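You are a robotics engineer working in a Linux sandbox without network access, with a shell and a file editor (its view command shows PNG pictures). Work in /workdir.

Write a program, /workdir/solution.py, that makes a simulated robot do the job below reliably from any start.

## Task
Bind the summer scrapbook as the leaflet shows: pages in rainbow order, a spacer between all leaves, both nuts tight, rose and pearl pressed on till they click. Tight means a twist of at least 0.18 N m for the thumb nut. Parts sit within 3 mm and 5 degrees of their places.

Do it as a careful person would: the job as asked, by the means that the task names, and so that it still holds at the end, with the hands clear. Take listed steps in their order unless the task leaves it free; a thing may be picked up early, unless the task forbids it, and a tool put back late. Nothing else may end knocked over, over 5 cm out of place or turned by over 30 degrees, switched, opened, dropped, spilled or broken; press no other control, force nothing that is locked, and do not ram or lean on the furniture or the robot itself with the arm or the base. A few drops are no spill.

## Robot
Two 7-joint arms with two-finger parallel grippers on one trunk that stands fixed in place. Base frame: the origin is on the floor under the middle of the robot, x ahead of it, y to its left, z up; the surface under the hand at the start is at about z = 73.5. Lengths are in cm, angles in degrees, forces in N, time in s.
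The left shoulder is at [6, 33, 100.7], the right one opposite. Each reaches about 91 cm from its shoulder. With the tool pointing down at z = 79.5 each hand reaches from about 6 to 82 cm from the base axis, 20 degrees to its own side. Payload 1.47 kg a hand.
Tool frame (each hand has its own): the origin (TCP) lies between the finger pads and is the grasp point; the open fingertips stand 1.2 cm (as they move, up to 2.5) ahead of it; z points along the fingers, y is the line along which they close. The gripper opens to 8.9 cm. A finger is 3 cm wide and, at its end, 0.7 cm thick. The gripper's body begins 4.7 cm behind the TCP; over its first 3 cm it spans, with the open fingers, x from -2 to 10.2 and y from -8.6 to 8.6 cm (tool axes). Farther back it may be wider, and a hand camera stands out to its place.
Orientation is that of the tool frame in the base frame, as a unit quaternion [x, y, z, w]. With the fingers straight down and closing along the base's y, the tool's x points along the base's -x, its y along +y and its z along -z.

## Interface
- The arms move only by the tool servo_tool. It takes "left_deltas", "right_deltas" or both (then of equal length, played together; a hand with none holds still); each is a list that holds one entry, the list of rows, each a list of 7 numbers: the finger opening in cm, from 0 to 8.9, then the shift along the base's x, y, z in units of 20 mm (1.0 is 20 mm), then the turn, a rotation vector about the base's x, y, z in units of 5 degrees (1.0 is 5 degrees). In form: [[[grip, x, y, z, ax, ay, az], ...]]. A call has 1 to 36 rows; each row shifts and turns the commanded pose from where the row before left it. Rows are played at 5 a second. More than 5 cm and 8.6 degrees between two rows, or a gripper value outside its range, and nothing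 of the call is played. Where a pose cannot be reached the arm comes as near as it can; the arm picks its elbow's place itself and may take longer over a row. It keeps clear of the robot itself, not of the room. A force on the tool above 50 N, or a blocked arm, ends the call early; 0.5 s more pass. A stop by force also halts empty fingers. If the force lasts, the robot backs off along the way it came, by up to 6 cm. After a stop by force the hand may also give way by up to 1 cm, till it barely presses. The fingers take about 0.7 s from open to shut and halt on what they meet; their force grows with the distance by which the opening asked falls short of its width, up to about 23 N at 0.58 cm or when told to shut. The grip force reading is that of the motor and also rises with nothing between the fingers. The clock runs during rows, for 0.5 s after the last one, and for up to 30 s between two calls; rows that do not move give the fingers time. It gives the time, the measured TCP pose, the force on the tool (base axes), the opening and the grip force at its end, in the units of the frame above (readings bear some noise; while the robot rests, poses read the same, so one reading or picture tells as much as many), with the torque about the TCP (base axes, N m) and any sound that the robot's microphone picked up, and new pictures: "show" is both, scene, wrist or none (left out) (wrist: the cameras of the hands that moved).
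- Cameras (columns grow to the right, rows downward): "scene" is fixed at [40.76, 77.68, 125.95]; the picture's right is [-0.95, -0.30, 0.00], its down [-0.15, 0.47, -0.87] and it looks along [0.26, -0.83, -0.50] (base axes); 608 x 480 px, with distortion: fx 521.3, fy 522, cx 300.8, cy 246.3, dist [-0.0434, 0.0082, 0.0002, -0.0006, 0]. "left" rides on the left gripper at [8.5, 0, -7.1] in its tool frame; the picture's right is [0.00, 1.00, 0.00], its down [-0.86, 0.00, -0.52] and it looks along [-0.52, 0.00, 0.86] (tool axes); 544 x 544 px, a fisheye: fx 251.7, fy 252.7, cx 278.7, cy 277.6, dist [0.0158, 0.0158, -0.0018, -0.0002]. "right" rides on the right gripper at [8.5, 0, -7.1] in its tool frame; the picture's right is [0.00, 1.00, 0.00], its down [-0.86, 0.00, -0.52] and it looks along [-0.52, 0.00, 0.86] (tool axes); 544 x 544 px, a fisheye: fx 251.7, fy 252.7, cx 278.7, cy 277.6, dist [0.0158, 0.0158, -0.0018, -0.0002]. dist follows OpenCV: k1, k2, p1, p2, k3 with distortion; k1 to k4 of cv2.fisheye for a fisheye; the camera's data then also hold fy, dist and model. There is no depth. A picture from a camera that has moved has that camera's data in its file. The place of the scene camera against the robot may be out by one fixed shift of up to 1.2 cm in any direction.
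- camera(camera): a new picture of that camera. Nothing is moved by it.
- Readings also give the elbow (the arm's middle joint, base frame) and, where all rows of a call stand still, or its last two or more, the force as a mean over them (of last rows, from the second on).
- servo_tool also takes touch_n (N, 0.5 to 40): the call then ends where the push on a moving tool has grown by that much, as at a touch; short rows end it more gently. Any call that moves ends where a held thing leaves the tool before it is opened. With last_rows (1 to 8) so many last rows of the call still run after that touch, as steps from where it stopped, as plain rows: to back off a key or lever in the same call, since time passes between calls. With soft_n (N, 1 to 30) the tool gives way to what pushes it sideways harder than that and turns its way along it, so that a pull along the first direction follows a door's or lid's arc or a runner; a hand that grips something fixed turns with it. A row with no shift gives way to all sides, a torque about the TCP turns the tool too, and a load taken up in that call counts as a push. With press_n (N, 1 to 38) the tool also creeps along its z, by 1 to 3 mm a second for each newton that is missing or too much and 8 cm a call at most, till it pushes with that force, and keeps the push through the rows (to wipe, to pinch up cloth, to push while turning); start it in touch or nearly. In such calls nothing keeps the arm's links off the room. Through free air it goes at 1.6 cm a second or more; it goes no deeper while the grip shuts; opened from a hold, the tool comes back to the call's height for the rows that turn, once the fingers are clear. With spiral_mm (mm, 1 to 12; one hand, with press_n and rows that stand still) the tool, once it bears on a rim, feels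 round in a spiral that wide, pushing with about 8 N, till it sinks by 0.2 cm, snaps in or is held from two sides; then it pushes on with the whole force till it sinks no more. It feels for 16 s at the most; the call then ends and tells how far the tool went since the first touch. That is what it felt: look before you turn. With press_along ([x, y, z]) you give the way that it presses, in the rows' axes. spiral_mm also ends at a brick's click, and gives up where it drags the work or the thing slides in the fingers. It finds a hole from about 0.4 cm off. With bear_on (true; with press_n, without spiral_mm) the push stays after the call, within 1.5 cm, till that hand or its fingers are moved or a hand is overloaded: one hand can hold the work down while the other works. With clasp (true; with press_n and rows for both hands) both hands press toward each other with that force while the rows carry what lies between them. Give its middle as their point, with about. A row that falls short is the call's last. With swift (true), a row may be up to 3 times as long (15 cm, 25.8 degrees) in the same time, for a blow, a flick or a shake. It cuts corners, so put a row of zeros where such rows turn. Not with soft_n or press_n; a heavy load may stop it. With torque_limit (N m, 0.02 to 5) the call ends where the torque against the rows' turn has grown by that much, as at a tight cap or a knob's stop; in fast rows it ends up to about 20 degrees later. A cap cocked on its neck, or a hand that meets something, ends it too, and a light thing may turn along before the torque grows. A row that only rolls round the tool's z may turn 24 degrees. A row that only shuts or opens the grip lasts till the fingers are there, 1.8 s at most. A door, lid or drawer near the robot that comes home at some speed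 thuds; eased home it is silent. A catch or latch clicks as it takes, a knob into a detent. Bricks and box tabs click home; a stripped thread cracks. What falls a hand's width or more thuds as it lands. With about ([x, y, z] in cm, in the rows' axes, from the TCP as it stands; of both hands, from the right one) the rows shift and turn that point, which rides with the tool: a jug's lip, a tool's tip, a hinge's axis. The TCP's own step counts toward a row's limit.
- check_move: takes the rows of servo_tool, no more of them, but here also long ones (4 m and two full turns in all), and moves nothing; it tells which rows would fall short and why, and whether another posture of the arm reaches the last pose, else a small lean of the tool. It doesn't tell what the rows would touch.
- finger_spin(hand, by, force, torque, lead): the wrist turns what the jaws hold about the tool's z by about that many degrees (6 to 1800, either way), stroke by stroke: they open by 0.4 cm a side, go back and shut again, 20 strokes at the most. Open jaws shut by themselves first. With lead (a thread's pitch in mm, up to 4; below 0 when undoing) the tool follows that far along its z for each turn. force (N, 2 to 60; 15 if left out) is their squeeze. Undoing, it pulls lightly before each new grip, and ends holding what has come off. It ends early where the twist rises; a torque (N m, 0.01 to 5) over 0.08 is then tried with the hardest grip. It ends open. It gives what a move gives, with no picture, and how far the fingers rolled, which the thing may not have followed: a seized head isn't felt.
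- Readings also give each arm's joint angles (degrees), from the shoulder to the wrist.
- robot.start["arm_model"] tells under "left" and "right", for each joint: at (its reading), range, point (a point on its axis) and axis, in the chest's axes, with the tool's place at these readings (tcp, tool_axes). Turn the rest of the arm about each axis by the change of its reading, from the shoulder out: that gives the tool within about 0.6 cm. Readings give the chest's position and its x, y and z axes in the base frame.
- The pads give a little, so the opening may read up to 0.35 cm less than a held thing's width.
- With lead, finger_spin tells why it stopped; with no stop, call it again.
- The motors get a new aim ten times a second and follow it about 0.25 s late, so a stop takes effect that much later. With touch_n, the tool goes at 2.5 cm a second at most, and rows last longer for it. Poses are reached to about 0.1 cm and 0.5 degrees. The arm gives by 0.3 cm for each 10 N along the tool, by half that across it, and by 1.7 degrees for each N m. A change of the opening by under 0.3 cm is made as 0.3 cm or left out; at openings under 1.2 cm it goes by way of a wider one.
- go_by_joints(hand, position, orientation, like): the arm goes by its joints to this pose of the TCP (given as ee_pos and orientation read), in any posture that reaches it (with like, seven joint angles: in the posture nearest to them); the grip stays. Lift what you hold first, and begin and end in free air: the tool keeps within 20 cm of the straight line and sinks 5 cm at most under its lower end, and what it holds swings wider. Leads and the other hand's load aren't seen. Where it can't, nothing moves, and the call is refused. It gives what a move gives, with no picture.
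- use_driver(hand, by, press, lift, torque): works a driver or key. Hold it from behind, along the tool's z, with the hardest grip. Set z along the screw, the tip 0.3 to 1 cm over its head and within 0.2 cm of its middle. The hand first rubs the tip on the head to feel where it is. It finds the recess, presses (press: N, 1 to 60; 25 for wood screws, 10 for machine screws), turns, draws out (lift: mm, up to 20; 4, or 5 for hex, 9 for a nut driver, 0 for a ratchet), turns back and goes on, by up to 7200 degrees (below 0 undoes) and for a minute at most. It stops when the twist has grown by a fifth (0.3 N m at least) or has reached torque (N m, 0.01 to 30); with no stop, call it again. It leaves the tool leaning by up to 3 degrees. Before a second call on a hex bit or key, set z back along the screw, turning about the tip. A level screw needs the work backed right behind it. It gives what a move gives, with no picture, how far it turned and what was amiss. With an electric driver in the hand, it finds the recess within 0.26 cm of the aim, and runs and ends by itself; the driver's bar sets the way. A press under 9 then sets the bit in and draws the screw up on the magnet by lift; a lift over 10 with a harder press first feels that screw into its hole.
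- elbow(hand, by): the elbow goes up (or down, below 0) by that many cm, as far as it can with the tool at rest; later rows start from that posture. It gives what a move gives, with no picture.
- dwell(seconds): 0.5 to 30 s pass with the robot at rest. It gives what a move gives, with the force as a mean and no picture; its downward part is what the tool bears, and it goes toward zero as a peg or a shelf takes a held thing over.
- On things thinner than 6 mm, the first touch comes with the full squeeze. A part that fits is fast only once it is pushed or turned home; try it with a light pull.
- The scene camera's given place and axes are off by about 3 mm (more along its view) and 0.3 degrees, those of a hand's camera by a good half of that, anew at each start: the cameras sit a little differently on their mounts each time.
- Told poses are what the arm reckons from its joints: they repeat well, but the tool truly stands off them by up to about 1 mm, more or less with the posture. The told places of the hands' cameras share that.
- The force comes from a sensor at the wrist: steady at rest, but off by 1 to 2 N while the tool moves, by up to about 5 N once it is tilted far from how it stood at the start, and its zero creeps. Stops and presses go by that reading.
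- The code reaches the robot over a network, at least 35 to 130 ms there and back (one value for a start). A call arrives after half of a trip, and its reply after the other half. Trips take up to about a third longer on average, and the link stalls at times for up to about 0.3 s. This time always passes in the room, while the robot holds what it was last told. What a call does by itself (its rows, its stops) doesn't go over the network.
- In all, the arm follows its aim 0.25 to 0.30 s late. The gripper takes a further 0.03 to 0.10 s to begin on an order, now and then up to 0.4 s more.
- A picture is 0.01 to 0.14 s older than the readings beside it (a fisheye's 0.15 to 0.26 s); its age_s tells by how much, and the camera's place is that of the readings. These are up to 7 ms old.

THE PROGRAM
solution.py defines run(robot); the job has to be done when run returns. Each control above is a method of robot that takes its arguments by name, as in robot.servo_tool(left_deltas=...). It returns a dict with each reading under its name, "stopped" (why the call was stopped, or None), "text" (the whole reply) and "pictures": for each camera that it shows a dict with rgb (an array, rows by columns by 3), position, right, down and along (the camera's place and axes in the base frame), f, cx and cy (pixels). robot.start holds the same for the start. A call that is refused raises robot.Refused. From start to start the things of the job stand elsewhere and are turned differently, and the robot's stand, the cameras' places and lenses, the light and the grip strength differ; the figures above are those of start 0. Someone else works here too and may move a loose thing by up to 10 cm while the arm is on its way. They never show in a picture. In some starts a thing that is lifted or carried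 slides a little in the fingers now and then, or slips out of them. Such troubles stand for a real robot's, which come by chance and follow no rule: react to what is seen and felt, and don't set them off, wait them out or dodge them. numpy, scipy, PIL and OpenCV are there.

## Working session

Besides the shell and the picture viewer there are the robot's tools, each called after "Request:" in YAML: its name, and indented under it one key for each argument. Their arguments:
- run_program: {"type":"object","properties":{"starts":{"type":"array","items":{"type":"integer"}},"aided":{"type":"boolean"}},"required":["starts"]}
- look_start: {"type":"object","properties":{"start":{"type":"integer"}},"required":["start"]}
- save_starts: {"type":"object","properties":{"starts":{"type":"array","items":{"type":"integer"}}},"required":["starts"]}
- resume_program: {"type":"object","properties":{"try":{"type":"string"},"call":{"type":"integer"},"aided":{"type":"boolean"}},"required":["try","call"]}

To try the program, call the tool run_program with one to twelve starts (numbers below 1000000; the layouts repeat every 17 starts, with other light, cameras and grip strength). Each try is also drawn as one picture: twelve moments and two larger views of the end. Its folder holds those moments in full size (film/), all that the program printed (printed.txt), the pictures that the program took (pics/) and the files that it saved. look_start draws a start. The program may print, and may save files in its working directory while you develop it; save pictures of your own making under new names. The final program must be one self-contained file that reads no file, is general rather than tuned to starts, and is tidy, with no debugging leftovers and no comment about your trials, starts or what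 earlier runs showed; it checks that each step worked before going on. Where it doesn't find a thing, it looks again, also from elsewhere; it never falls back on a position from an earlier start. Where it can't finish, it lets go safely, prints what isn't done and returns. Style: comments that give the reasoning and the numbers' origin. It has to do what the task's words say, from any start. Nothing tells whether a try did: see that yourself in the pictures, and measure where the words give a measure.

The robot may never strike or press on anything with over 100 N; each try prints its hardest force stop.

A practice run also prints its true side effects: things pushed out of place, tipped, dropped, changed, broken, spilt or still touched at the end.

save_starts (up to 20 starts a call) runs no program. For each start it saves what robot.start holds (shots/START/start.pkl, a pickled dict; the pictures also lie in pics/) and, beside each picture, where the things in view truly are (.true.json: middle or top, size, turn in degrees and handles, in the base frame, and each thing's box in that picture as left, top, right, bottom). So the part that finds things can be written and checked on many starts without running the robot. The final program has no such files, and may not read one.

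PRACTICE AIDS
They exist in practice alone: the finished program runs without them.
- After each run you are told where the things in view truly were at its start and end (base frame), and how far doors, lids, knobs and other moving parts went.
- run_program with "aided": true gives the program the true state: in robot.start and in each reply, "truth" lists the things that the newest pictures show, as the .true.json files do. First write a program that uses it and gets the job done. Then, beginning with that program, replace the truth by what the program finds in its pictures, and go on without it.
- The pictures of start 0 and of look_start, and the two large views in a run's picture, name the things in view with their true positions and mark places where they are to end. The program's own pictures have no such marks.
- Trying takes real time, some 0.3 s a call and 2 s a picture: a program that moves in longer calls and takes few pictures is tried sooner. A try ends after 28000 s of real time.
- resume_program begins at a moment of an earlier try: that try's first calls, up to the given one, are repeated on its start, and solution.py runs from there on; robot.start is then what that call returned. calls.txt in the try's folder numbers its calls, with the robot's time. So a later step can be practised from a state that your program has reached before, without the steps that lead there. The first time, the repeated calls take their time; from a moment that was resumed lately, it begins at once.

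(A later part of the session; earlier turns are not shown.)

```bash
cd /workdir/dev; cat src/30_vision* src/40_arm*
```

```text
# ---------------------------------------------------------------------------
# Seeing: a template search finds a part, a fit of its edges gives its pose.
# ---------------------------------------------------------------------------

def tint_of(rgb):
    level = np.log(rgb + 4.0)
    return np.stack([level[..., 0] - level[..., 1], level[..., 2] - level[..., 1], level.mean(-1)], -1)


def sample(image, pixels):
    """The image at pixel positions given as an array of shape (rows, columns, 2)."""
    pixels = pixels.astype(np.float32)
    return cv2.remap(image, pixels[..., 0], pixels[..., 1], cv2.INTER_LINEAR)


class View:
    """A picture of a hand camera. `mount` corrects the camera's told place."""

    def __init__(self, picture, tool, gap, mount, grey=None):
        self.lens = picture
        axes = np.array([picture["right"], picture["down"], picture["along"]], float).T
        self.told = pose(picture["position"], Rotation.from_matrix(axes).as_matrix())
        self.camera, self.tool = self.told @ mount, tool
        self.rgb = cv2.GaussianBlur(np.asarray(picture["rgb"], np.float32), (0, 0), 0.6)
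        self.clear = self._clear_pixels(gap)
        self.grey = self._mat_tint(grey)

    def _clear_pixels(self, gap):
        """1 where the picture shows neither the lens's rim nor the gripper."""
        clear = np.zeros(self.rgb.shape[:2], np.uint8)
        cv2.circle(clear, (int(self.lens["cx"]), int(self.lens["cy"])), int(1.1 * self.lens["f"]), 1, -1)
        for box in gripper_boxes(gap):
            pixels = self.project(apply(self.tool, box_points(*box, 2.0)))
            cv2.fillConvexPoly(clear, cv2.convexHull(pixels.astype(np.int32)), 0)
        return clear.astype(np.float32)

    def _mat_tint(self, grey):
        """The mat's tint. A camera keeps its colour cast from picture to picture, but not its exposure."""
        x, y, _ = self.tool[:3, 3]
        pixels = self.project(box_points((x - 16, x + 16), (y - 16, y + 16), (MAT_Z, MAT_Z), 0.25))[:, None]
        tints = tint_of(sample(self.rgb, pixels))[self.shows(pixels)]
        if grey is None:
            # The mat has the commonest tint under the hand among those that a cast can explain.
            steps = np.linspace(-0.2, 0.2, 41)
            counts = np.histogram2d(tints[:, 0], tints[:, 1], [steps, steps])[0]
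            grey = steps[list(np.unravel_index(cv2.GaussianBlur(counts, (0, 0), 2).argmax(), counts.shape))] + 0.005
        near = np.linalg.norm(tints[:, :2] - grey, axis=1) < 0.04
        # With no mat in sight, the wood stands in for it; it is about a third lighter.
        return np.append(grey, np.median(tints[near, 2]) if near.mean() > 0.05 else np.median(tints[:, 2]) - 0.3)

    def from_tool(self):
        """The same picture with the tool's frame as the world, to measure a held thing."""
        view = copy.copy(self)
        view.camera, view.tool = inverse(self.tool) @ self.camera, np.eye(4)
        return view

    def project(self, points, camera=None):
        x, y, z = np.moveaxis(apply(inverse(self.camera if camera is None else camera), points), -1, 0)
        off_axis = np.hypot(x, y) + 1e-9
        angle = np.minimum(np.arctan2(off_axis, z), 1.7)
        k, square = self.lens["dist"], angle ** 2
        scale = angle * (1 + square * (k[0] + square * (k[1] + square * (k[2] + square * k[3])))) / off_axis
        return np.stack([self.lens["cx"] + self.lens["f"] * x * scale,
                         self.lens["cy"] + self.lens["fy"] * y * scale], -1)

    def tints(self, pixels):
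        return tint_of(sample(self.rgb, pixels)) - self.grey

    def shows(self, pixels):
        return sample(self.clear, pixels) > 0.99


class Edges:
    """Where a shape's edges lie in a view, each sought up to `reach` cm from where `frame` puts it."""

    STEP = 0.5  # pixels between the samples across an edge

    def __init__(self, view, shape, frame, reach):
        eye = apply(inverse(frame), view.camera[:3, 3])
        span = max(2.5, reach * view.lens["f"] / norm(eye - shape.middle))
        # A block's white border has a second edge 3 mm inside, so it serves only for the fine fit.
        found = [self._seek(view, frame, span, *outline) for outline in shape.outlines(eye)
                 if len(outline[0]) and (reach < 0.13 or outline[-1] != "white")]
        self.view, self.rim = view, np.repeat(np.arange(len(found)), [len(f[0]) for f in found])
        self.points, self.pixels, self.normals, self.weights, self.seen = (np.concatenate(f) for f in zip(*found))

    def _seek(self, view, frame, span, points, tangents, outward, wall, paint):
        pixels = view.project(apply(frame, points))
        along = unit(view.project(apply(frame, points + 0.02 * tangents)) - pixels)
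        normals = np.stack([along[:, 1], -along[:, 0]], 1)
        normals *= np.sign(np.sum(normals * (view.project(apply(frame, points + 0.02 * outward)) - pixels), 1))[:, None]
        count = int(span / self.STEP) + 4
        offsets = np.arange(-count, count + 1) * self.STEP
        lines = pixels[:, None] + offsets[None, :, None] * normals[:, None]
        colour = sum(sample(view.rgb, lines + k * along[:, None]) for k in (-1, 0, 1)) / 3
        # The pages are patterned in their own colour at two thirds of its strength.
        tints = tint_of(colour) - view.grey
        like = np.maximum(likeness(tints, paint), likeness(1.5 * tints, paint))
        slope = np.linalg.norm(colour[:, 4:] - colour[:, :-4], axis=2) / np.exp(view.grey[2])
        before, here, after = slope[:, 1:-3], slope[:, 2:-2], slope[:, 3:-1]
        inside, outside = like[:, :-8], like[:, 8:]
        offsets = offsets[4:-4]
        # The true edge is a peak of the slope with the part's paint on its inner side only.
        merit = (np.sqrt(here) * (0.15 + inside) * np.clip(0.5 + inside - outside, 0.3, 1)
                 * np.exp(-0.7 * (offsets / span) ** 2) * ((here >= before) & (here > after) & (here > 0.06)))
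        rows, best = np.arange(len(points)), merit.argmax(1)
        a, b, c = before[rows, best], here[rows, best], after[rows, best]
        place = offsets[best] + self.STEP * np.clip(0.5 * (a - c) / np.minimum(a - 2 * b + c, -1e-9), -1, 1)
        # A wall that shows beside an edge blurs into it, so such an edge counts for less.
        blur = abs(np.sum((view.project(apply(frame, points - wall[:, None] * UP)) - pixels) * normals, 1))
        seen = view.shows(lines[:, [count - 4, count + 4]]).all(1)
        pixels = pixels + place[:, None] * normals
        usable = seen & (merit[rows, best] > 0) & view.shows(pixels[:, None])[:, 0]
        return points, pixels, normals, usable * np.minimum(1, b / 0.2) / (1 + np.minimum(blur, 2.5)), seen

    def misses(self, frame, camera=None):
        """By how many pixels each found edge lies outside the shape's."""
        return np.sum((self.pixels - self.view.project(apply(frame, self.points), camera)) * self.normals, 1)


def solve(misses, weights, start, spreads, width):
    """Robust Gauss-Newton. Misses far over `width` pixels are outliers; `spreads` is how far
    each unknown is expected to lie from zero."""
    x = np.array(start, float)
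    for _ in range(3):
        miss = misses(x)
        slopes = np.stack([(misses(x + step) - miss) / 1e-3 for step in 1e-3 * np.eye(len(x))], 1)
        trust = weights ** 2 / (1 + (miss / width) ** 2) ** 2
        x -= np.linalg.solve(slopes.T @ (slopes * trust[:, None]) + np.diag(spreads ** -2.0),
                             slopes.T @ (trust * miss) + x / spreads ** 2)
    return x


class Sighting:
    """A shape's pose fitted to its edges in some views, starting from `frame`. `spreads` says how
    far it may shift (x, y, z) and turn (about x, y, z); `reach` how far off the guess may be."""

    def __init__(self, shape, frame, views, spreads, reach=0.6):
        centre = pose(shape.middle)

        def moved(x):
            return nudged(frame @ centre, x) @ inverse(centre)

        # The seventh unknown is how many pixels blur and glare have grown the shape all round.
        x, spreads = np.zeros(7), np.append(spreads, 0.15)
        for share, width in ((1, 8), (0.7, 4), (0.4, 2), (0.2, 1.2), (0.1, 1)):
            edges = [Edges(view, shape, moved(x), share * reach) for view in views]
            weights = np.concatenate([e.weights for e in edges])

            def misses(x):
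                return np.concatenate([e.misses(moved(x)) for e in edges]) - x[6]

            x = solve(misses, weights, x, spreads, width)
        seen, rim = np.concatenate([e.seen for e in edges]), np.concatenate([e.rim for e in edges])
        fits = (weights > 0) & (abs(misses(x)) < 1.3)
        self.shape, self.frame, self.views = shape, moved(x), views
        self.in_view = seen.mean()
        self.support = fits.sum() / max(seen.sum(), 1)
        self.weakest = min((fits[seen & (rim == i)].mean() for i in set(rim) if seen[rim == i].mean() > 0.5), default=0)
        # Each rim in each view counts for or against the pose, as it fits better or worse than by chance.
        rim = np.concatenate([e.rim + 10 * i for i, e in enumerate(edges)])
        self.evidence = sum(fits[seen & (rim == i)].mean() - 0.6 for i in set(rim[seen])) / len(views)

    @property
    def middle(self):
        return apply(self.frame, self.shape.middle)

    @property
    def bottom(self):
        return apply(self.frame, self.shape.cloud)[:, 2].min()

    def merit(self):
        """High where the edges fit and the part's paint fills them and ends at them."""
        inside, outside = (paint_share(self.shape.paint, apply(self.frame, points), self.views)
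                           for points in (self.shape.face, self.shape.halo))
        return self.support * (inside - outside)


def tints_at(points, views):
    """The tints at some points, from every view that shows them."""
    pixels = [view.project(points)[:, None] for view in views]
    return np.vstack([view.tints(p)[view.shows(p)] for view, p in zip(views, pixels)])


def paint_share(paint, points, views):
    """How many of the points show that paint, 0 to 1."""
    like = likeness(tints_at(points, views), paint)
    return float(like.mean()) if len(like) else 0.0


def recognise(shape, guess, view):
    """The sighting of a part that lies about at `guess`, or None if it is not there."""
    sighting = Sighting(shape, guess, [view], shape.spreads)
    if sighting.in_view > 0.5 and sighting.support > 0.6 and sighting.weakest > 0.4 and sighting.merit > 0.22:
        return sighting
    return None


def is_mat(tints):
    return (np.linalg.norm(tints[..., :2], axis=-1) < 0.07) & (tints[..., 2] < 0.28)


class TopView:
    """A view laid flat on the level plane at height z; rows run along x, columns along y."""

    def __init__(self, view, centre, half, z, cell=0.2):
        self.cell, self.z, self.corner = cell, z, np.asarray(centre[:2]) - half
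        steps = np.arange(int(2 * half / cell) + 1) * cell
        x, y = np.meshgrid(self.corner[0] + steps, self.corner[1] + steps, indexing="ij")
        self.points = np.stack([x, y, np.full_like(x, z)], -1)
        pixels = view.project(self.points)
        self.rgb, self.shown = sample(view.rgb, pixels), view.shows(pixels)
        self.tints = tint_of(self.rgb) - view.grey
        self.rgb = self.rgb / np.float32(np.exp(view.grey[2]))

    def edge_field(self):
        """Each edge's direction as a doubled angle, so that light to dark equals dark to light."""
        gx, gy = (cv2.Sobel(self.rgb, cv2.CV_32F, *order) / 8 for order in ((0, 1), (1, 0)))
        field = np.stack([(gx * gx - gy * gy).sum(2), (2 * gx * gy).sum(2)], -1)
        field /= (gx * gx + gy * gy).sum(2)[..., None] + 0.1 ** 2
        inner = cv2.erode(self.shown.astype(np.uint8), np.ones((3, 3), np.uint8))
        return cv2.GaussianBlur(field * inner[..., None], (0, 0), 0.8)


def likely_poses(shape, view, centre, half, z, count):
    """Level poses, with the middle at height z near `centre`, whose paint and outline suit the view."""
    top = TopView(view, centre, half + shape.radius + 0.4, z)
    like = (likeness(top.tints, shape.paint) * top.shown).astype(np.float32)
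    if (like > 0.4).sum() < len(shape.face):
        return []
    layers = [like, *np.moveaxis(top.edge_field(), -1, 0).copy()]
    rims = list(shape.outlines(shape.middle + 100 * UP))
    rim, outward = (np.vstack([r[i] for r in rims]) for i in (0, 2))
    size = int(shape.radius / top.cell) + 4

    def stamp(points, values, axes):
        cells = np.rint((points - shape.middle) @ axes.T / top.cell).astype(int) + size
        kernel = np.zeros((2 * size + 1,) * 2, np.float32)
        np.add.at(kernel, (cells[:, 0], cells[:, 1]), values / len(points))
        return kernel

    scores = []
    for yaw in shape.yaws:
        axes = turn(UP * yaw)
        nx, ny, _ = (outward @ axes.T).T
        kernels = (stamp(shape.face, 1.0, axes) - stamp(shape.halo, 0.6, axes),
                   stamp(rim, nx * nx - ny * ny, axes), stamp(rim, 2 * nx * ny, axes))
        paint, *lines = (cv2.filter2D(layer, -1, kernel, borderType=cv2.BORDER_CONSTANT)
                         for layer, kernel in zip(layers, kernels))
        scores.append(np.maximum(paint, 0) * (0.15 + np.maximum(sum(lines), 0)))
    score, which = np.max(scores, 0), np.argmax(scores, 0)
    score[(abs(top.points[..., :2] - centre[:2]) > half).any(-1)] = 0
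    poses = []
    while len(poses) < count and score.max() > 0.05:
        cell = np.unravel_index(score.argmax(), score.shape)
        frame = pose(top.points[cell], turn(UP * shape.yaws[which[cell]])) @ pose(-shape.middle)
        poses.append(frame)
        x, y, _ = np.moveaxis(apply(inverse(frame), top.points), -1, 0)
        score[(abs(x) < shape.xs[1] + 0.4) & (y > shape.ys[0] - 0.4) & (y < shape.ys[1] + 0.4)] = 0
    return poses


def rough_poses(shape, views, cells):
    """Poses in any attitude, somewhere in the cells, that the part's paint suggests in all the views."""
    maps = [cv2.GaussianBlur(likeness(tint_of(view.rgb) - view.grey, shape.paint).astype(np.float32), (0, 0), 1.5)
            for view in views]

    def paint(points):
        pixels = [view.project(points) for view in views]
        shown = [view.shows(p) for view, p in zip(views, pixels)]
        return sum(sample(m, p) * s for m, p, s in zip(maps, pixels, shown)) / np.maximum(sum(shown), 2)

    def contrast(places, turns):
        inside, outside = (paint(places[:, None] + (p[::len(p) // 60 + 1] - shape.middle) @ turns.transpose(0, 2, 1))
                           for p in (shape.face, shape.halo))
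        return inside.mean(1) - 0.6 * outside.mean(1)

    dice = np.random.default_rng(0)
    for _ in range(6):
        weights = np.concatenate([paint(some[None])[0] for some in np.array_split(cells, 4)]).astype(float) ** 4
        if weights.max() < 0.3 ** 4:
            return
        # Random poses are laid through the painted places, and the best of them climb to a better fit.
        turns = Rotation.random(6000, dice).as_matrix()
        turns[turns[:, 2, 2] < 0] *= [1, -1, -1]
        anchors = dice.choice(shape.face - shape.middle, len(turns))
        places = dice.choice(cells, len(turns), p=weights / weights.sum()) - (turns @ anchors[..., None])[..., 0]
        scores = contrast(places, turns)
        for keep, stride in [(600, 1.0)] * 10 + [(200, 0.6)] * 20 + [(60, 0.25)] * 30:
            best = np.argsort(-scores)[:keep]
            places, turns, scores = places[best], turns[best], scores[best]
            new_places = places + dice.normal(0, 0.5 * stride, places.shape)
            new_turns = turn(dice.normal(0, 12 * stride, places.shape)) @ turns
            new_scores = contrast(new_places, new_turns)
            better = new_scores > scores
            places[better], turns[better], scores[better] = new_places[better], new_turns[better], new_scores[better]
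        frame = pose(places[scores.argmax()], turns[scores.argmax()]) @ pose(-shape.middle)
        if scores.max() > 0.15:
            yield frame
        # Its paint is wiped from the maps, so that the next round finds something else.
        for view, painted in zip(views, maps):
            pixels = view.project(apply(frame, np.vstack([shape.cloud, shape.halo])))
            cv2.fillConvexPoly(painted, cv2.convexHull(pixels.astype(np.int32)), 0)


def identify(shape, rough, views):
    """The sighting that a rough pose leads to, or None if it was a look-alike."""
    free = (1, 1, 1, 15, 15, 15)
    sightings = [Sighting(shape, guess, views, free, 0.8) for guess in shape.postures(rough)]
    frame = max(sightings, key=lambda s: s.evidence + s.merit / 2 + 0.03 * s.frame[2, 2]).frame
    if shape in (SPACER, BAR) and frame[2, 2] < 0:
        frame = frame @ pose(-shape.thickness * UP, turn([180, 0, 0]))  # its two faces are alike
    best = Sighting(shape, frame, views, free, 0.4)
    # A free fit to chance edges reaches a support of nearly 0.7; a leaf, though, is told by its paint.
    return best if best.support > (0.6 if shape.block else 0.7) and best.weakest > 0.4 and best.merit > 0.15 else None


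def camera_mount(sightings, views):
    """The correction of a camera's told place under which all views agree on where the parts lie."""
    x = np.zeros(7 + 6 * len(sightings))
    # The mount is said to be off by about 2 mm and 0.2 degrees.
    spreads = np.array([0.2] * 6 + [0.15] + [2, 2, 2, 5, 5, 5] * len(sightings))

    def frames(x):
        return [nudged(s.frame, step) for s, step in zip(sightings, x[7:].reshape(-1, 6))]

    for reach, width in ((0.6, 8), (0.4, 4), (0.25, 2), (0.1, 1), (0.1, 1)):
        for view in views:
            view.camera = view.told @ nudged(np.eye(4), x)
        edges = [[Edges(view, s.shape, frame, reach) for view in views] for s, frame in zip(sightings, frames(x))]

        def misses(x):
            mount = nudged(np.eye(4), x)
            return np.concatenate([e.misses(frame, e.view.told @ mount)
                                   for row, frame in zip(edges, frames(x)) for e in row]) - x[6]

        x = solve(misses, np.concatenate([e.weights for row in edges for e in row]), x, spreads, width)
    return nudged(np.eye(4), x)


# ---------------------------------------------------------------------------
# Moving one arm.
# ---------------------------------------------------------------------------

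GIVE = 0.015  # of the arm across the tool, in cm for each newton, as given
FELL_SHORT = "it fell short"


class Setback(Exception):
    """A step went wrong in a way that another attempt may put right."""


class Missing(Exception):
    """A part is nowhere on the bench, so the book cannot be finished."""


def path(start, end, step):
    """Poses from start to end, at most `step` cm and 8 degrees apart. The heading never passes
    through 180 degrees, where the wrist's last joint has its stop."""
    first, change = attitude(start), attitude(end) - attitude(start)
    shift = end[:3, 3] - start[:3, 3]
    count = int(np.ceil(max(norm(shift) / step, (norm(change[:2]) + abs(change[2])) / 8, 1) - 1e-6))
    poses = []
    for share in np.arange(1, count + 1) / count:
        x, y, heading = first + share * change
        poses.append(pose(start[:3, 3] + share * shift, turn([x, y, 0]) @ facing(heading)))
    return poses


class Arm:
    """Rows add to the pose last commanded, so the arm keeps that pose as its `aim`."""

    def __init__(self, robot, side):
        self.robot, self.side, self.reply = robot, side, robot.start
        self.sign = 1 if side == "left" else -1
        self.shoulder = np.add(robot.start["chest position"], robot.start["arm_model"][side]["point"][0])
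        self.home = pose([40, 52 * self.sign, TABLE_Z + 26], facing(0))
        self.aim, self.opening = self.tool, min(self.gap, WIDEST)
        self.mount, self.grey, self.parked, self.clicks = np.eye(4), None, False, 0

    @property
    def tool(self):
        return pose(self.reading("ee_pos"), Rotation.from_quat(self.reading("orientation")).as_matrix())

    @property
    def gap(self):
        return self.reading("finger_gap")

    @property
    def force(self):
        return np.array(self.reading("wrist_force"))

    def reading(self, name):
        return self.reply[f"{self.side}_{name}"]

    def bearing(self, point):
        return float(np.degrees(np.arctan2(point[1] - self.shoulder[1], point[0] - self.shoulder[0])))

    def spare_reach(self, tool):
        """How much farther the arm could stretch. From the arm's model: the wrist lies 24.7 cm
        behind the TCP and 7.6 cm beside the tool's axis, at most 64.9 cm from the shoulder."""
        stretch = tool[:3, 3] - 24.7 * tool[:3, 2] - self.shoulder
        along = stretch @ tool[:3, 2]
        return 64.9 - np.hypot(along, norm(stretch - along * tool[:3, 2]) - 7.6)

    def wrist_turn(self, tool):
        """How far the wrist's last joint is from the middle of its range."""
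        return abs(yaw_of(tool) - self.bearing(tool[:3, 3]))

    def command(self, control, **arguments):
        try:
            self.reply = getattr(self.robot, control)(**arguments)
        except self.robot.Refused as refusal:
            raise Setback(f"the {self.side} arm refused a move: {refusal}") from refusal
        self.clicks += any(sound in str(self.reply.get("heard")) for sound in ("snap", "click"))

    def park(self):
        """Out of the other arm's way, and in the posture that has every joint near mid-range."""
        self.command("go_by_joints", hand=self.side, position=self.home[:3, 3].tolist(), like=[0, 0, 0, 120, 0, 60, 0],
                     orientation=Rotation.from_matrix(self.home[:3, :3]).as_quat().tolist())
        self.aim, self.parked = self.tool, True

    def follow(self, poses, **options):
        """Plays one row for each pose. Gives the reason if the tool did not get to the last."""
        self.parked = False
        for first in range(0, len(poses), 36):
            rows, aim = [], self.aim
            for target in poses[first:first + 36]:
                # The robot rounds each row to 0.01 cm and degrees; left to it, that would add up.
                step = np.round(difference(aim, target), 2)
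                rows.append([float(self.opening), *(step / [2, 2, 2, 5, 5, 5]).tolist()])
                aim = nudged(aim, step)
            self.command("servo_tool", **{self.side + "_deltas": [rows]}, **options)
            short = norm(difference(aim, self.tool) / [1, 1, 1, 8, 8, 8]) > 0.5
            self.aim = self.tool if self.reply["stopped"] or short or "press_n" in options else aim
            if self.reply["stopped"] or short:
                return self.reply["stopped"] or FELL_SHORT
        return None

    def way(self, targets, step):
        return [p for start, end in zip([self.aim, *targets], targets) for p in path(start, end, step)]

    def move(self, *targets, step=3.0):
        """Through free air. The two still rows let the arm settle before a picture is taken."""
        stopped = self.follow(self.way(targets, step) + [targets[-1]] * 2)
        if stopped:
            raise Setback(f"the {self.side} hand did not arrive: {stopped}")
        # Part of the miss is chance and part is a lasting offset, which this takes out by degrees.
        self.aim = nudged(self.aim, 0.5 * difference(self.aim, self.tool))

    def feel(self, target, step=0.1):
        """Toward the target until the tool touches something; 3 N lies just over the sensor's noise."""
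        stopped = self.follow(self.way([target], step), touch_n=3)
        if stopped and "left the tool" in stopped:
            raise Setback(f"the part slipped out of the {self.side} hand")
        return bool(stopped)

    def grip(self, opening):
        self.opening = float(np.clip(opening, 0, WIDEST))
        self.follow([self.aim] * 2)

    def look(self):
        picture = self.robot.camera(camera=self.side)["pictures"][self.side]
        view = View(picture, self.tool, self.gap, self.mount, self.grey)
        self.grey = view.grey[:2]
        return view
```

```bash
cd /workdir/dev; cat src/50_bench* src/60_hold*
```

```text
# ---------------------------------------------------------------------------
# The bench: where things lie, and how to get a hand over them.
# ---------------------------------------------------------------------------

# Fingertips travel at this height: 2.5 cm over the posts, the tallest thing on the mat.
TRAVEL_Z = MAT_Z + BACK.thickness + POST_HEIGHT + 2.5
CAMERA_PLACE = (8.5, 0, -7.1)  # in the tool's frame, as given


def raised(tool):
    """The same pose at travelling height."""
    return at_height(tool, TRAVEL_Z + 2.5)


def above(tool):
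    """The same pose, no lower than at travelling height."""
    return max(tool, raised(tool), key=lambda frame: frame[2, 3])


def first_found(sightings, shape):
    for sighting in sightings:
        if sighting:
            return sighting
    raise Missing(f"no loose {shape.name} is to be seen")


class Bench:
    """Both arms, and what they know of the parts and of the book."""

    def __init__(self, robot):
        self.arms = [Arm(robot, "left"), Arm(robot, "right")]
        self.overview, self.leads = [], {}  # pictures of the whole mat; the loose parts in them, by kind
        self.traces = collections.defaultdict(list)  # where parts of each kind have gone astray
        self.hold, self.failed = None, []  # the present hold; the tool's poses in picks that failed
        self.doubted = np.zeros(3)  # where a part last failed to show from close by
        self.book, self.filled = None, []  # the back cover's frame; the seats that have their parts

    @property
    def height(self):
        """Of the stack on the back cover."""
        return sum(seat.shape.thickness for seat in self.filled if isinstance(seat.shape, Flat))

    @property
    def clicks(self):
        return sum(arm.clicks for arm in self.arms)

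    @contextlib.contextmanager
    def trying(self, tool):
        """Notes a pose of the tool that leads to a setback, so that the next attempt takes another."""
        self.failed.append(tool)
        yield
        self.failed.pop()

    def go_over(self, arm, tool, step=4.5):
        """Up, then across. Only one arm at a time is over the mat."""
        for other in self.arms:
            if other is not arm:
                self.send_home(other)
        lifts = [raised(arm.aim)] if arm.aim[2, 3] < raised(arm.aim)[2, 3] - 0.3 else []
        try:
            arm.move(*lifts, tool, step=step)
        except Setback as setback:
            if FELL_SHORT not in str(setback):
                raise
            # A joint may have wound up against its stop, which parking undoes.
            self.send_home(arm)
            arm.move(tool, step=step)

    def send_home(self, arm):
        if not arm.parked:
            arm.follow(arm.way([above(arm.aim), arm.home], 4.5))
            arm.park()

    def nearest_arm(self, point):
        return min(self.arms, key=lambda arm: norm(arm.shoulder - point))

    def arm_for(self, point):
        """The arm that is over the mat already, or else the nearer one."""
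        return next((arm for arm in self.arms if not arm.parked), self.nearest_arm(point))

    def survey(self, shift=(0, 0)):
        """Pictures from 30 cm up, in a row along the mat, which has the book near its middle."""
        middle = 0.0 if self.book is None else apply(self.book, BACK.middle)[1]
        self.overview, self.leads = [], {}
        for y in middle + shift[1] + np.array([13, 38, -13, -38]):
            station = np.array([62 + shift[0], y, TABLE_Z + 24])
            arm = self.nearest_arm(station)
            arm.opening = WIDEST
            self.go_over(arm, self.within_reach(arm, pose(station, facing(0))))
            self.overview.append(arm.look())

    @staticmethod
    def within_reach(arm, tool):
        while arm.spare_reach(tool) < 1:
            tool = shifted(tool, 0.5 * unit((arm.shoulder - tool[:3, 3]) * [1, 1, 0]))
        return tool

    def in_book(self, shape, frame):
        """Whether a part at this pose would be one of those that are bound already."""
        if shape not in (SPACER, NUT):
            return False
        x, y, z = apply(inverse(self.book) @ frame, shape.middle)
        if shape is NUT:
            return any(seat.shape is NUT and norm(seat.place[:2, 3] - [x, y]) < 1.5 for seat in self.filled)
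        return np.hypot(x, y) < 1.5 and z < self.height + 0.15

    def spot(self, shape, view, centre, half, levels=(1.0,)):
        """The loose parts of a kind in a view, tried at these heights over the mat."""
        found = []
        for level in levels:
            for guess in likely_poses(shape, view, centre, half, MAT_Z + level, 2 if shape.block else 6):
                sighting = recognise(shape, guess, view)
                if sighting and not self.in_book(shape, sighting.frame):
                    found.append(sighting)
        return found

    def all_leads(self, shape):
        """Such parts as the overview shows; when they run out it looks anew, also from elsewhere."""
        for shift in (None, (0, 0), (-8, -12), (4, 12)):
            if shift:
                self.survey(shift)
            if shape not in self.leads:
                self.leads[shape] = self.read_overview(shape, (1.0, 0.0, 2.5, 4.0, 5.5) if shift else (1.0,))
            while self.leads[shape]:
                yield self.leads[shape].pop(0)

    def read_overview(self, shape, levels):
        found = [s for view in self.overview for s in self.spot(shape, view, view.camera[:3, 3] - [3, 0, 0], 23, levels)]
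        leads = []
        # Look-alikes, such as the rails under the pages, reach less than half of a real part's merit.
        for sighting in sorted(found, key=lambda s: -s.merit):
            if all(apart(sighting.frame, s.frame) > 1.5 and sighting.merit > 0.55 * s.merit for s in leads):
                leads.append(sighting)
        # Parts that are alike are taken from left to right, which spares changes of arm.
        return sorted(leads, key=lambda s: -s.middle[1]) if shape in (SPACER, NUT) else leads

    def look_down(self, arm, point, lean=0):
        """A picture from straight over a point, as nearly as the arm's reach allows."""
        axes = facing(np.clip(arm.bearing(point), -30, 30), lean)
        arm.opening = WIDEST
        self.go_over(arm, self.within_reach(arm, raised(pose(point - axes @ CAMERA_PLACE, axes))))
        return arm.look()

    def inspect(self, arm, lead):
        """A close look at a part that lies flat. If somebody has moved it, it lies within 10 cm."""
        for _ in range(3):
            view = self.look_down(arm, lead.middle)
            sighting = recognise(lead.shape, lead.frame, view)
            if sighting and not self.in_book(lead.shape, sighting.frame):
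                return sighting
            nearby = self.spot(lead.shape, view, lead.middle, 12, (1.0, 0.0))
            if not nearby:
                break
            lead = min(nearby, key=lambda s: norm(s.middle - lead.middle))
        return None

    def look_round(self, arm, point):
        """Pictures from over a point and from four sides. The camera looks back toward the
        fingers, so from the near side it has to lean."""
        return [self.look_down(arm, point + np.array([x, y, 0]), lean)
                for x, y, lean in ((2, 0, 0), (10, 0, 0), (2, 10, 0), (-9, 0, 25), (2, -10, 0))]

    def search_near(self, arm, shape, point):
        """A loose part within 13 cm of a point, however it has come to rest, or None."""
        views = self.look_round(arm, point)
        cells = box_points(point[0] + [-13, 13], point[1] + [-13, 13], (TABLE_Z + 0.5, TRAVEL_Z), 0.6)
        level = [s.frame for s in self.spot(shape, views[0], point, 13)]
        # Of several spacers the one nearest to the book comes first, for it may be in the way there.
        first = apply(self.book, BACK.middle) if shape is SPACER else point
        found = []
        for rough in sorted([*level, *rough_poses(shape, views, cells)], key=lambda frame: apart(frame, pose(first))):
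            sighting = None if self.in_book(shape, rough) else identify(shape, rough, views)
            if sighting and not self.in_book(shape, sighting.frame):
                found.append(sighting)
                if sighting.support > 0.85:
                    break
        best = max(found, key=lambda s: s.support + s.merit, default=None)
        if best and apart(pose(best.middle), pose(point)) > 4:
            return identify(shape, best.frame, self.look_round(arm, best.middle))
        return best

    def searches(self, shape, arm_for_lead):
        """Ever wider searches for a loose part; each gives a sighting or None."""
        traces = self.traces[shape]
        while traces:
            yield self.search_near(self.nearest_arm(traces[-1]), shape, traces[-1])
            traces.pop()
        for lead in self.all_leads(shape):
            arm = arm_for_lead(lead)
            # One picture does not tell whether a round part stands upright, nor how high.
            if isinstance(shape, Flat) and tilt_of(lead.frame) < 10:
                yield self.inspect(arm, lead)
            yield self.search_near(arm, shape, lead.middle)
        for y, x in itertools.product((0, 22, 44, -22, -44), (50, 72)):
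            point = np.array([x, apply(self.book, BACK.middle)[1] + y, MAT_Z])
            yield self.search_near(self.nearest_arm(point), shape, point)

    def calibrate(self, arm, pages):
        """Finds how the camera really sits, by viewing the nearest pages with the hand turned and leaned."""
        anchor = min(pages, key=lambda s: norm(s.middle - arm.shoulder * [1, 0.6, 1])).middle
        views = []
        for heading, lean in ((-100, 0), (0, 0), (0, 30), (100, 25), (100, 0)):
            self.go_over(arm, shifted(raised(pose(anchor, facing(heading, lean))), 2 * UP))
            views.append(arm.look())
        arm.mount = camera_mount([s for s in pages if norm(s.middle - anchor) < 18], views)

    def get_ready(self):
        for arm in self.arms:
            arm.park()
        self.survey()
        pages = [lead for page in PAGES for lead in self.read_overview(page, (1.0,))[:1]]
        pages = pages or [first_found(self.all_leads(PAGES[0]), PAGES[0])]
        for arm in self.arms[::-1]:
            self.calibrate(arm, pages)
        backs = (self.inspect(self.nearest_arm(lead.middle), lead) for lead in self.all_leads(BACK))
        self.book = levelled(first_found(backs, BACK).frame)
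# ---------------------------------------------------------------------------
# Choosing a hold: which arm takes a part, and how.
# ---------------------------------------------------------------------------

PLAY = 1.1     # the jaws open this much wider than a part; the strips lie only 2 cm apart
SQUEEZE = 0.8  # and are asked to shut this far past its width, which gives their full force
CRAMPED = 30   # the cost of one of the hand's boxes, which are drawn generously, touching the book


def awkwardness(bench, arm, tool, gap):
    """What a pose of the tool costs, counted like degrees of lean; infinite where it cannot be had."""
    tilt = 180 - tilt_of(tool)
    # Loose parts stand up to 2 cm over the mat.
    if tilt > STEEPEST or apply(tool, WRIST_CORNERS)[:, 2].min() < MAT_Z + 2:
        return np.inf
    spare = min(arm.spare_reach(tool), arm.spare_reach(raised(tool)))
    if spare < 0.35 or arm.wrist_turn(tool) > 150 or abs(yaw_of(tool)) > 168:
        return np.inf
    # Near full stretch the arm grows clumsy.
    cost = 4 * max(0.0, 1.2 - spare) + arm.wrist_turn(tool) / 60 + max(0.0, tilt - 35) / 2
    in_book = inverse(bench.book) @ tool
    book = apply(inverse(in_book), book_points(bench.height))
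    cost += CRAMPED * sum(within(book, box).any() for box in gripper_boxes(gap)[1:] + WRIST_BOXES)
    # The leaflet stands 2 cm or more behind the mat, within 35 cm of the spine, and leans back by 30 degrees.
    x, y, z = apply(in_book, WRIST_CORNERS).T
    return cost + 8 * np.max(x - MAT_EDGE - 2 - 0.5 * z, where=abs(y) < 35, initial=0)


@functools.lru_cache
def book_points(height):
    """Points on the uppermost leaf and along the posts."""
    return np.vstack([box_points(BACK.xs, BACK.ys, (height - 0.6,) * 2, 1.0)]
                     + [box_points((x, x), (0, 0), (0, POST_HEIGHT), 0.7) for x in (-3.3, -2.7, 2.7, 3.3)])


def mat_share(points, views):
    mat = is_mat(tints_at(points, views))
    return mat.mean() if len(mat) else 0.0


def clutter(sighting, tool, width):
    """How much of the ground under the fingers is higher than the part's own: the mat beside a
    part on the table, anything else beside a part on the mat."""
    if sighting.bottom > MAT_Z + 0.3:
        return 0.0
    tip = finger_reach(width)
    soles = np.vstack([box_points((-1.7, 1.7), (side * (width / 2 + 0.4), side * (width / 2 + 1.5)), (tip, tip), 0.4)
                       for side in (-1, 1)])
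    share = mat_share(apply(tool, soles) * [1, 1, 0] + MAT_Z * UP, sighting.views[:1])
    return 3 * share if sighting.bottom < MAT_Z - 0.45 else 1 - share


class Hold:
    """A way to hold a part: `held` is the part's pose in the tool's frame. `way` is one of the
    part's holds, or one given in the frame `base` that rides with the part. The tool may lean,
    and slide along the pads. `goal` is where this hold can put the part."""

    def __init__(self, arm, shape, way, lean, slide=0.0, base=np.eye(4)):
        spot, heading, self.width = way
        self.arm, self.shape, self.spot = arm, shape, apply(base, spot)
        self.goal, self.rest, self.measured, self.cramped = None, None, False, False
        axes, sine = facing(heading, lean), np.sin(np.radians(lean))
        tips = spot + slide * unit(axes[:, 0] * [1, 1, 0]) + UP * FINGER_HALF_WIDTH * abs(sine)
        self.held = inverse(base @ pose(tips - finger_reach(self.width) * axes[:, 2], axes))
        heights = apply(inverse(base), shape.cloud)[:, 2] - spot[2]
        # In the part's frame, the shift that takes the fingertips clear of it.
        self.back_off = (heights.max() + 0.8) * base[:3, 2]
        # The fingers may stop this far short, and still reach under the middle of a round part.
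        self.slack = max(0.4, heights.mean() - 0.2) if isinstance(shape, Round) else 0.4
        # A leaning pad grips best near its lower corner. Held along its length, a leaf's block
        # best resists a push at the holes.
        self.cost = abs(lean) + 5 * abs(slide) - 12 * slide * sine + (8 if shape.block and heading % 180 else 0)

    @property
    def firm(self):
        """Whether the part keeps the jaws apart; the pads give by 0.35 cm at most."""
        return abs(self.arm.gap - self.width) < 0.45

    @property
    def rise(self):
        """How far the part is over its goal."""
        return (self.arm.tool @ self.held)[2, 3] - self.goal[2, 3]

    def tool_for(self, frame):
        return frame @ inverse(self.held)

    def tool_over(self, rise):
        return self.tool_for(shifted(self.goal, rise * UP))


def cheapest(bench, sighting, holds, goals):
    """The hold that best takes the part to one of the goals, given as (cost, pose); or None."""
    best, least = None, np.inf
    for hold in sorted(holds, key=lambda h: h.cost):
        if hold.cost >= least:
            break
        tool, gap = hold.tool_for(sighting.frame), hold.width + PLAY
        at_source = awkwardness(bench, hold.arm, tool, gap)
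        if hold.cost + at_source >= least:
            continue
        at_source += 40 * clutter(sighting, tool, hold.width)
        at_source += 2 * CRAMPED * sum(norm(difference(tool, t) / [2, 2, 2, 30, 30, 30]) < 1 for t in bench.failed)
        hold.cost, hold.cramped = hold.cost + at_source, at_source >= CRAMPED
        for cost, goal in goals:
            if hold.cost + cost < least:
                cost += hold.cost + awkwardness(bench, hold.arm, hold.tool_for(goal), gap)
                if cost < least:
                    best, least, hold.goal = hold, cost, goal
    return best


def direct_hold(bench, sighting, seat):
    """A hold for the whole way to the seat. The tool leans only where the arm is too short otherwise."""
    shape = sighting.shape
    slides = (0, -0.7, 0.7) if isinstance(shape, Flat) else (0,)
    choices = itertools.product(bench.arms, shape.holds, range(-27, 28, 3), slides)
    holds = [Hold(arm, shape, *choice) for arm, *choice in choices]
    return cheapest(bench, sighting, holds, [(0, spun(bench.book @ seat.place, angle)) for angle in seat.turns])


def tumbled_holds(bench, sighting):
    """Holds on a part as it happens to lie. A leaf has only its block; on the others the jaws
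    close level, up to 1 cm under the middle, and best square to the part's axis."""
    shape, ways, base = sighting.shape, sighting.shape.holds, np.eye(4)
    axis, clearance, step = (2, 0.2, 15) if isinstance(shape, Round) else (0, 0.0, 180)
    if not shape.block:
        x, y, _ = sighting.frame[:3, axis]
        base = inverse(sighting.frame) @ pose(sighting.middle, turn(UP * np.degrees(np.arctan2(y, x))))
        cloud = apply(inverse(base), shape.cloud)
        spot = (0, cloud[:, 1].mean(), max(cloud[:, 2].min() + clearance, -1.0))
        ways = [(spot, heading, np.ptp(cloud @ facing(heading)[:, 1])) for heading in range(0, 360, step)]
    for arm, way, lean, slide in itertools.product(bench.arms, ways, range(-42, 43, 6), (0, -0.9, 0.9)):
        # A leaning pad reaches the part only with its lower half.
        if abs(lean) <= 27 + 17 * slide * np.sign(lean):
            hold = Hold(arm, shape, way, lean, slide, base)
            hold.cost += 0 if shape.block else 50 * abs(hold.held[1, axis])
            yield hold


def free_spot(bench, sighting):
    """A bare place on the mat with room for the hand: clear of the book, and on the near side."""
    tops = [TopView(view, sighting.middle, 25, MAT_Z, cell=0.25) for view in sighting.views]
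    mat, shown = (sum(masks) for masks in zip(*[(is_mat(top.tints) & top.shown, top.shown) for top in tops]))
    bare = cv2.medianBlur((mat > 0.5 * shown).astype(np.uint8), 3)
    room = cv2.distanceTransform(np.pad(bare, 1), cv2.DIST_L2, 3)[1:-1, 1:-1] * 0.25
    points = tops[0].points
    to_book, to_part = (np.linalg.norm(points - p, axis=-1) for p in (apply(bench.book, BACK.middle), sighting.middle))
    score = (np.minimum(room, sighting.shape.radius + 2) + 0.3 * np.minimum(to_book, 17 + sighting.shape.radius)
             - 0.02 * to_part - 0.05 * abs(points[..., 0] - 60) - 10 * (room < 1))
    return points.reshape(-1, 3)[score.argmax()]


def righting_hold(bench, sighting):
    """A hold that brings a part to a free spot, and as near to upright as the hand can turn it.
    From 40 degrees it falls the rest of the way; one that lay upside down needs a second go."""
    shape, frame, spot = sighting.shape, sighting.frame, free_spot(bench, sighting)
    righting, goals = turn_between(frame[:3, 2], UP), []
    for share, yaw in itertools.product(np.linspace(1, 0, int(norm(righting) / 4) + 1), range(-180, 180, 45)):
        axes = turn(yaw * UP) @ turn(share * righting) @ frame[:3, :3]
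        goal = pose(spot, axes) @ pose(-shape.middle)
        goal = shifted(goal, UP * (MAT_Z - apply(goal, shape.cloud)[:, 2].min()))
        goals.append((0.3 * tilt_of(goal) + 5 * max(0.0, tilt_of(goal) - 40) + abs(yaw) / 90, goal))
    return cheapest(bench, sighting, tumbled_holds(bench, sighting), goals)
```

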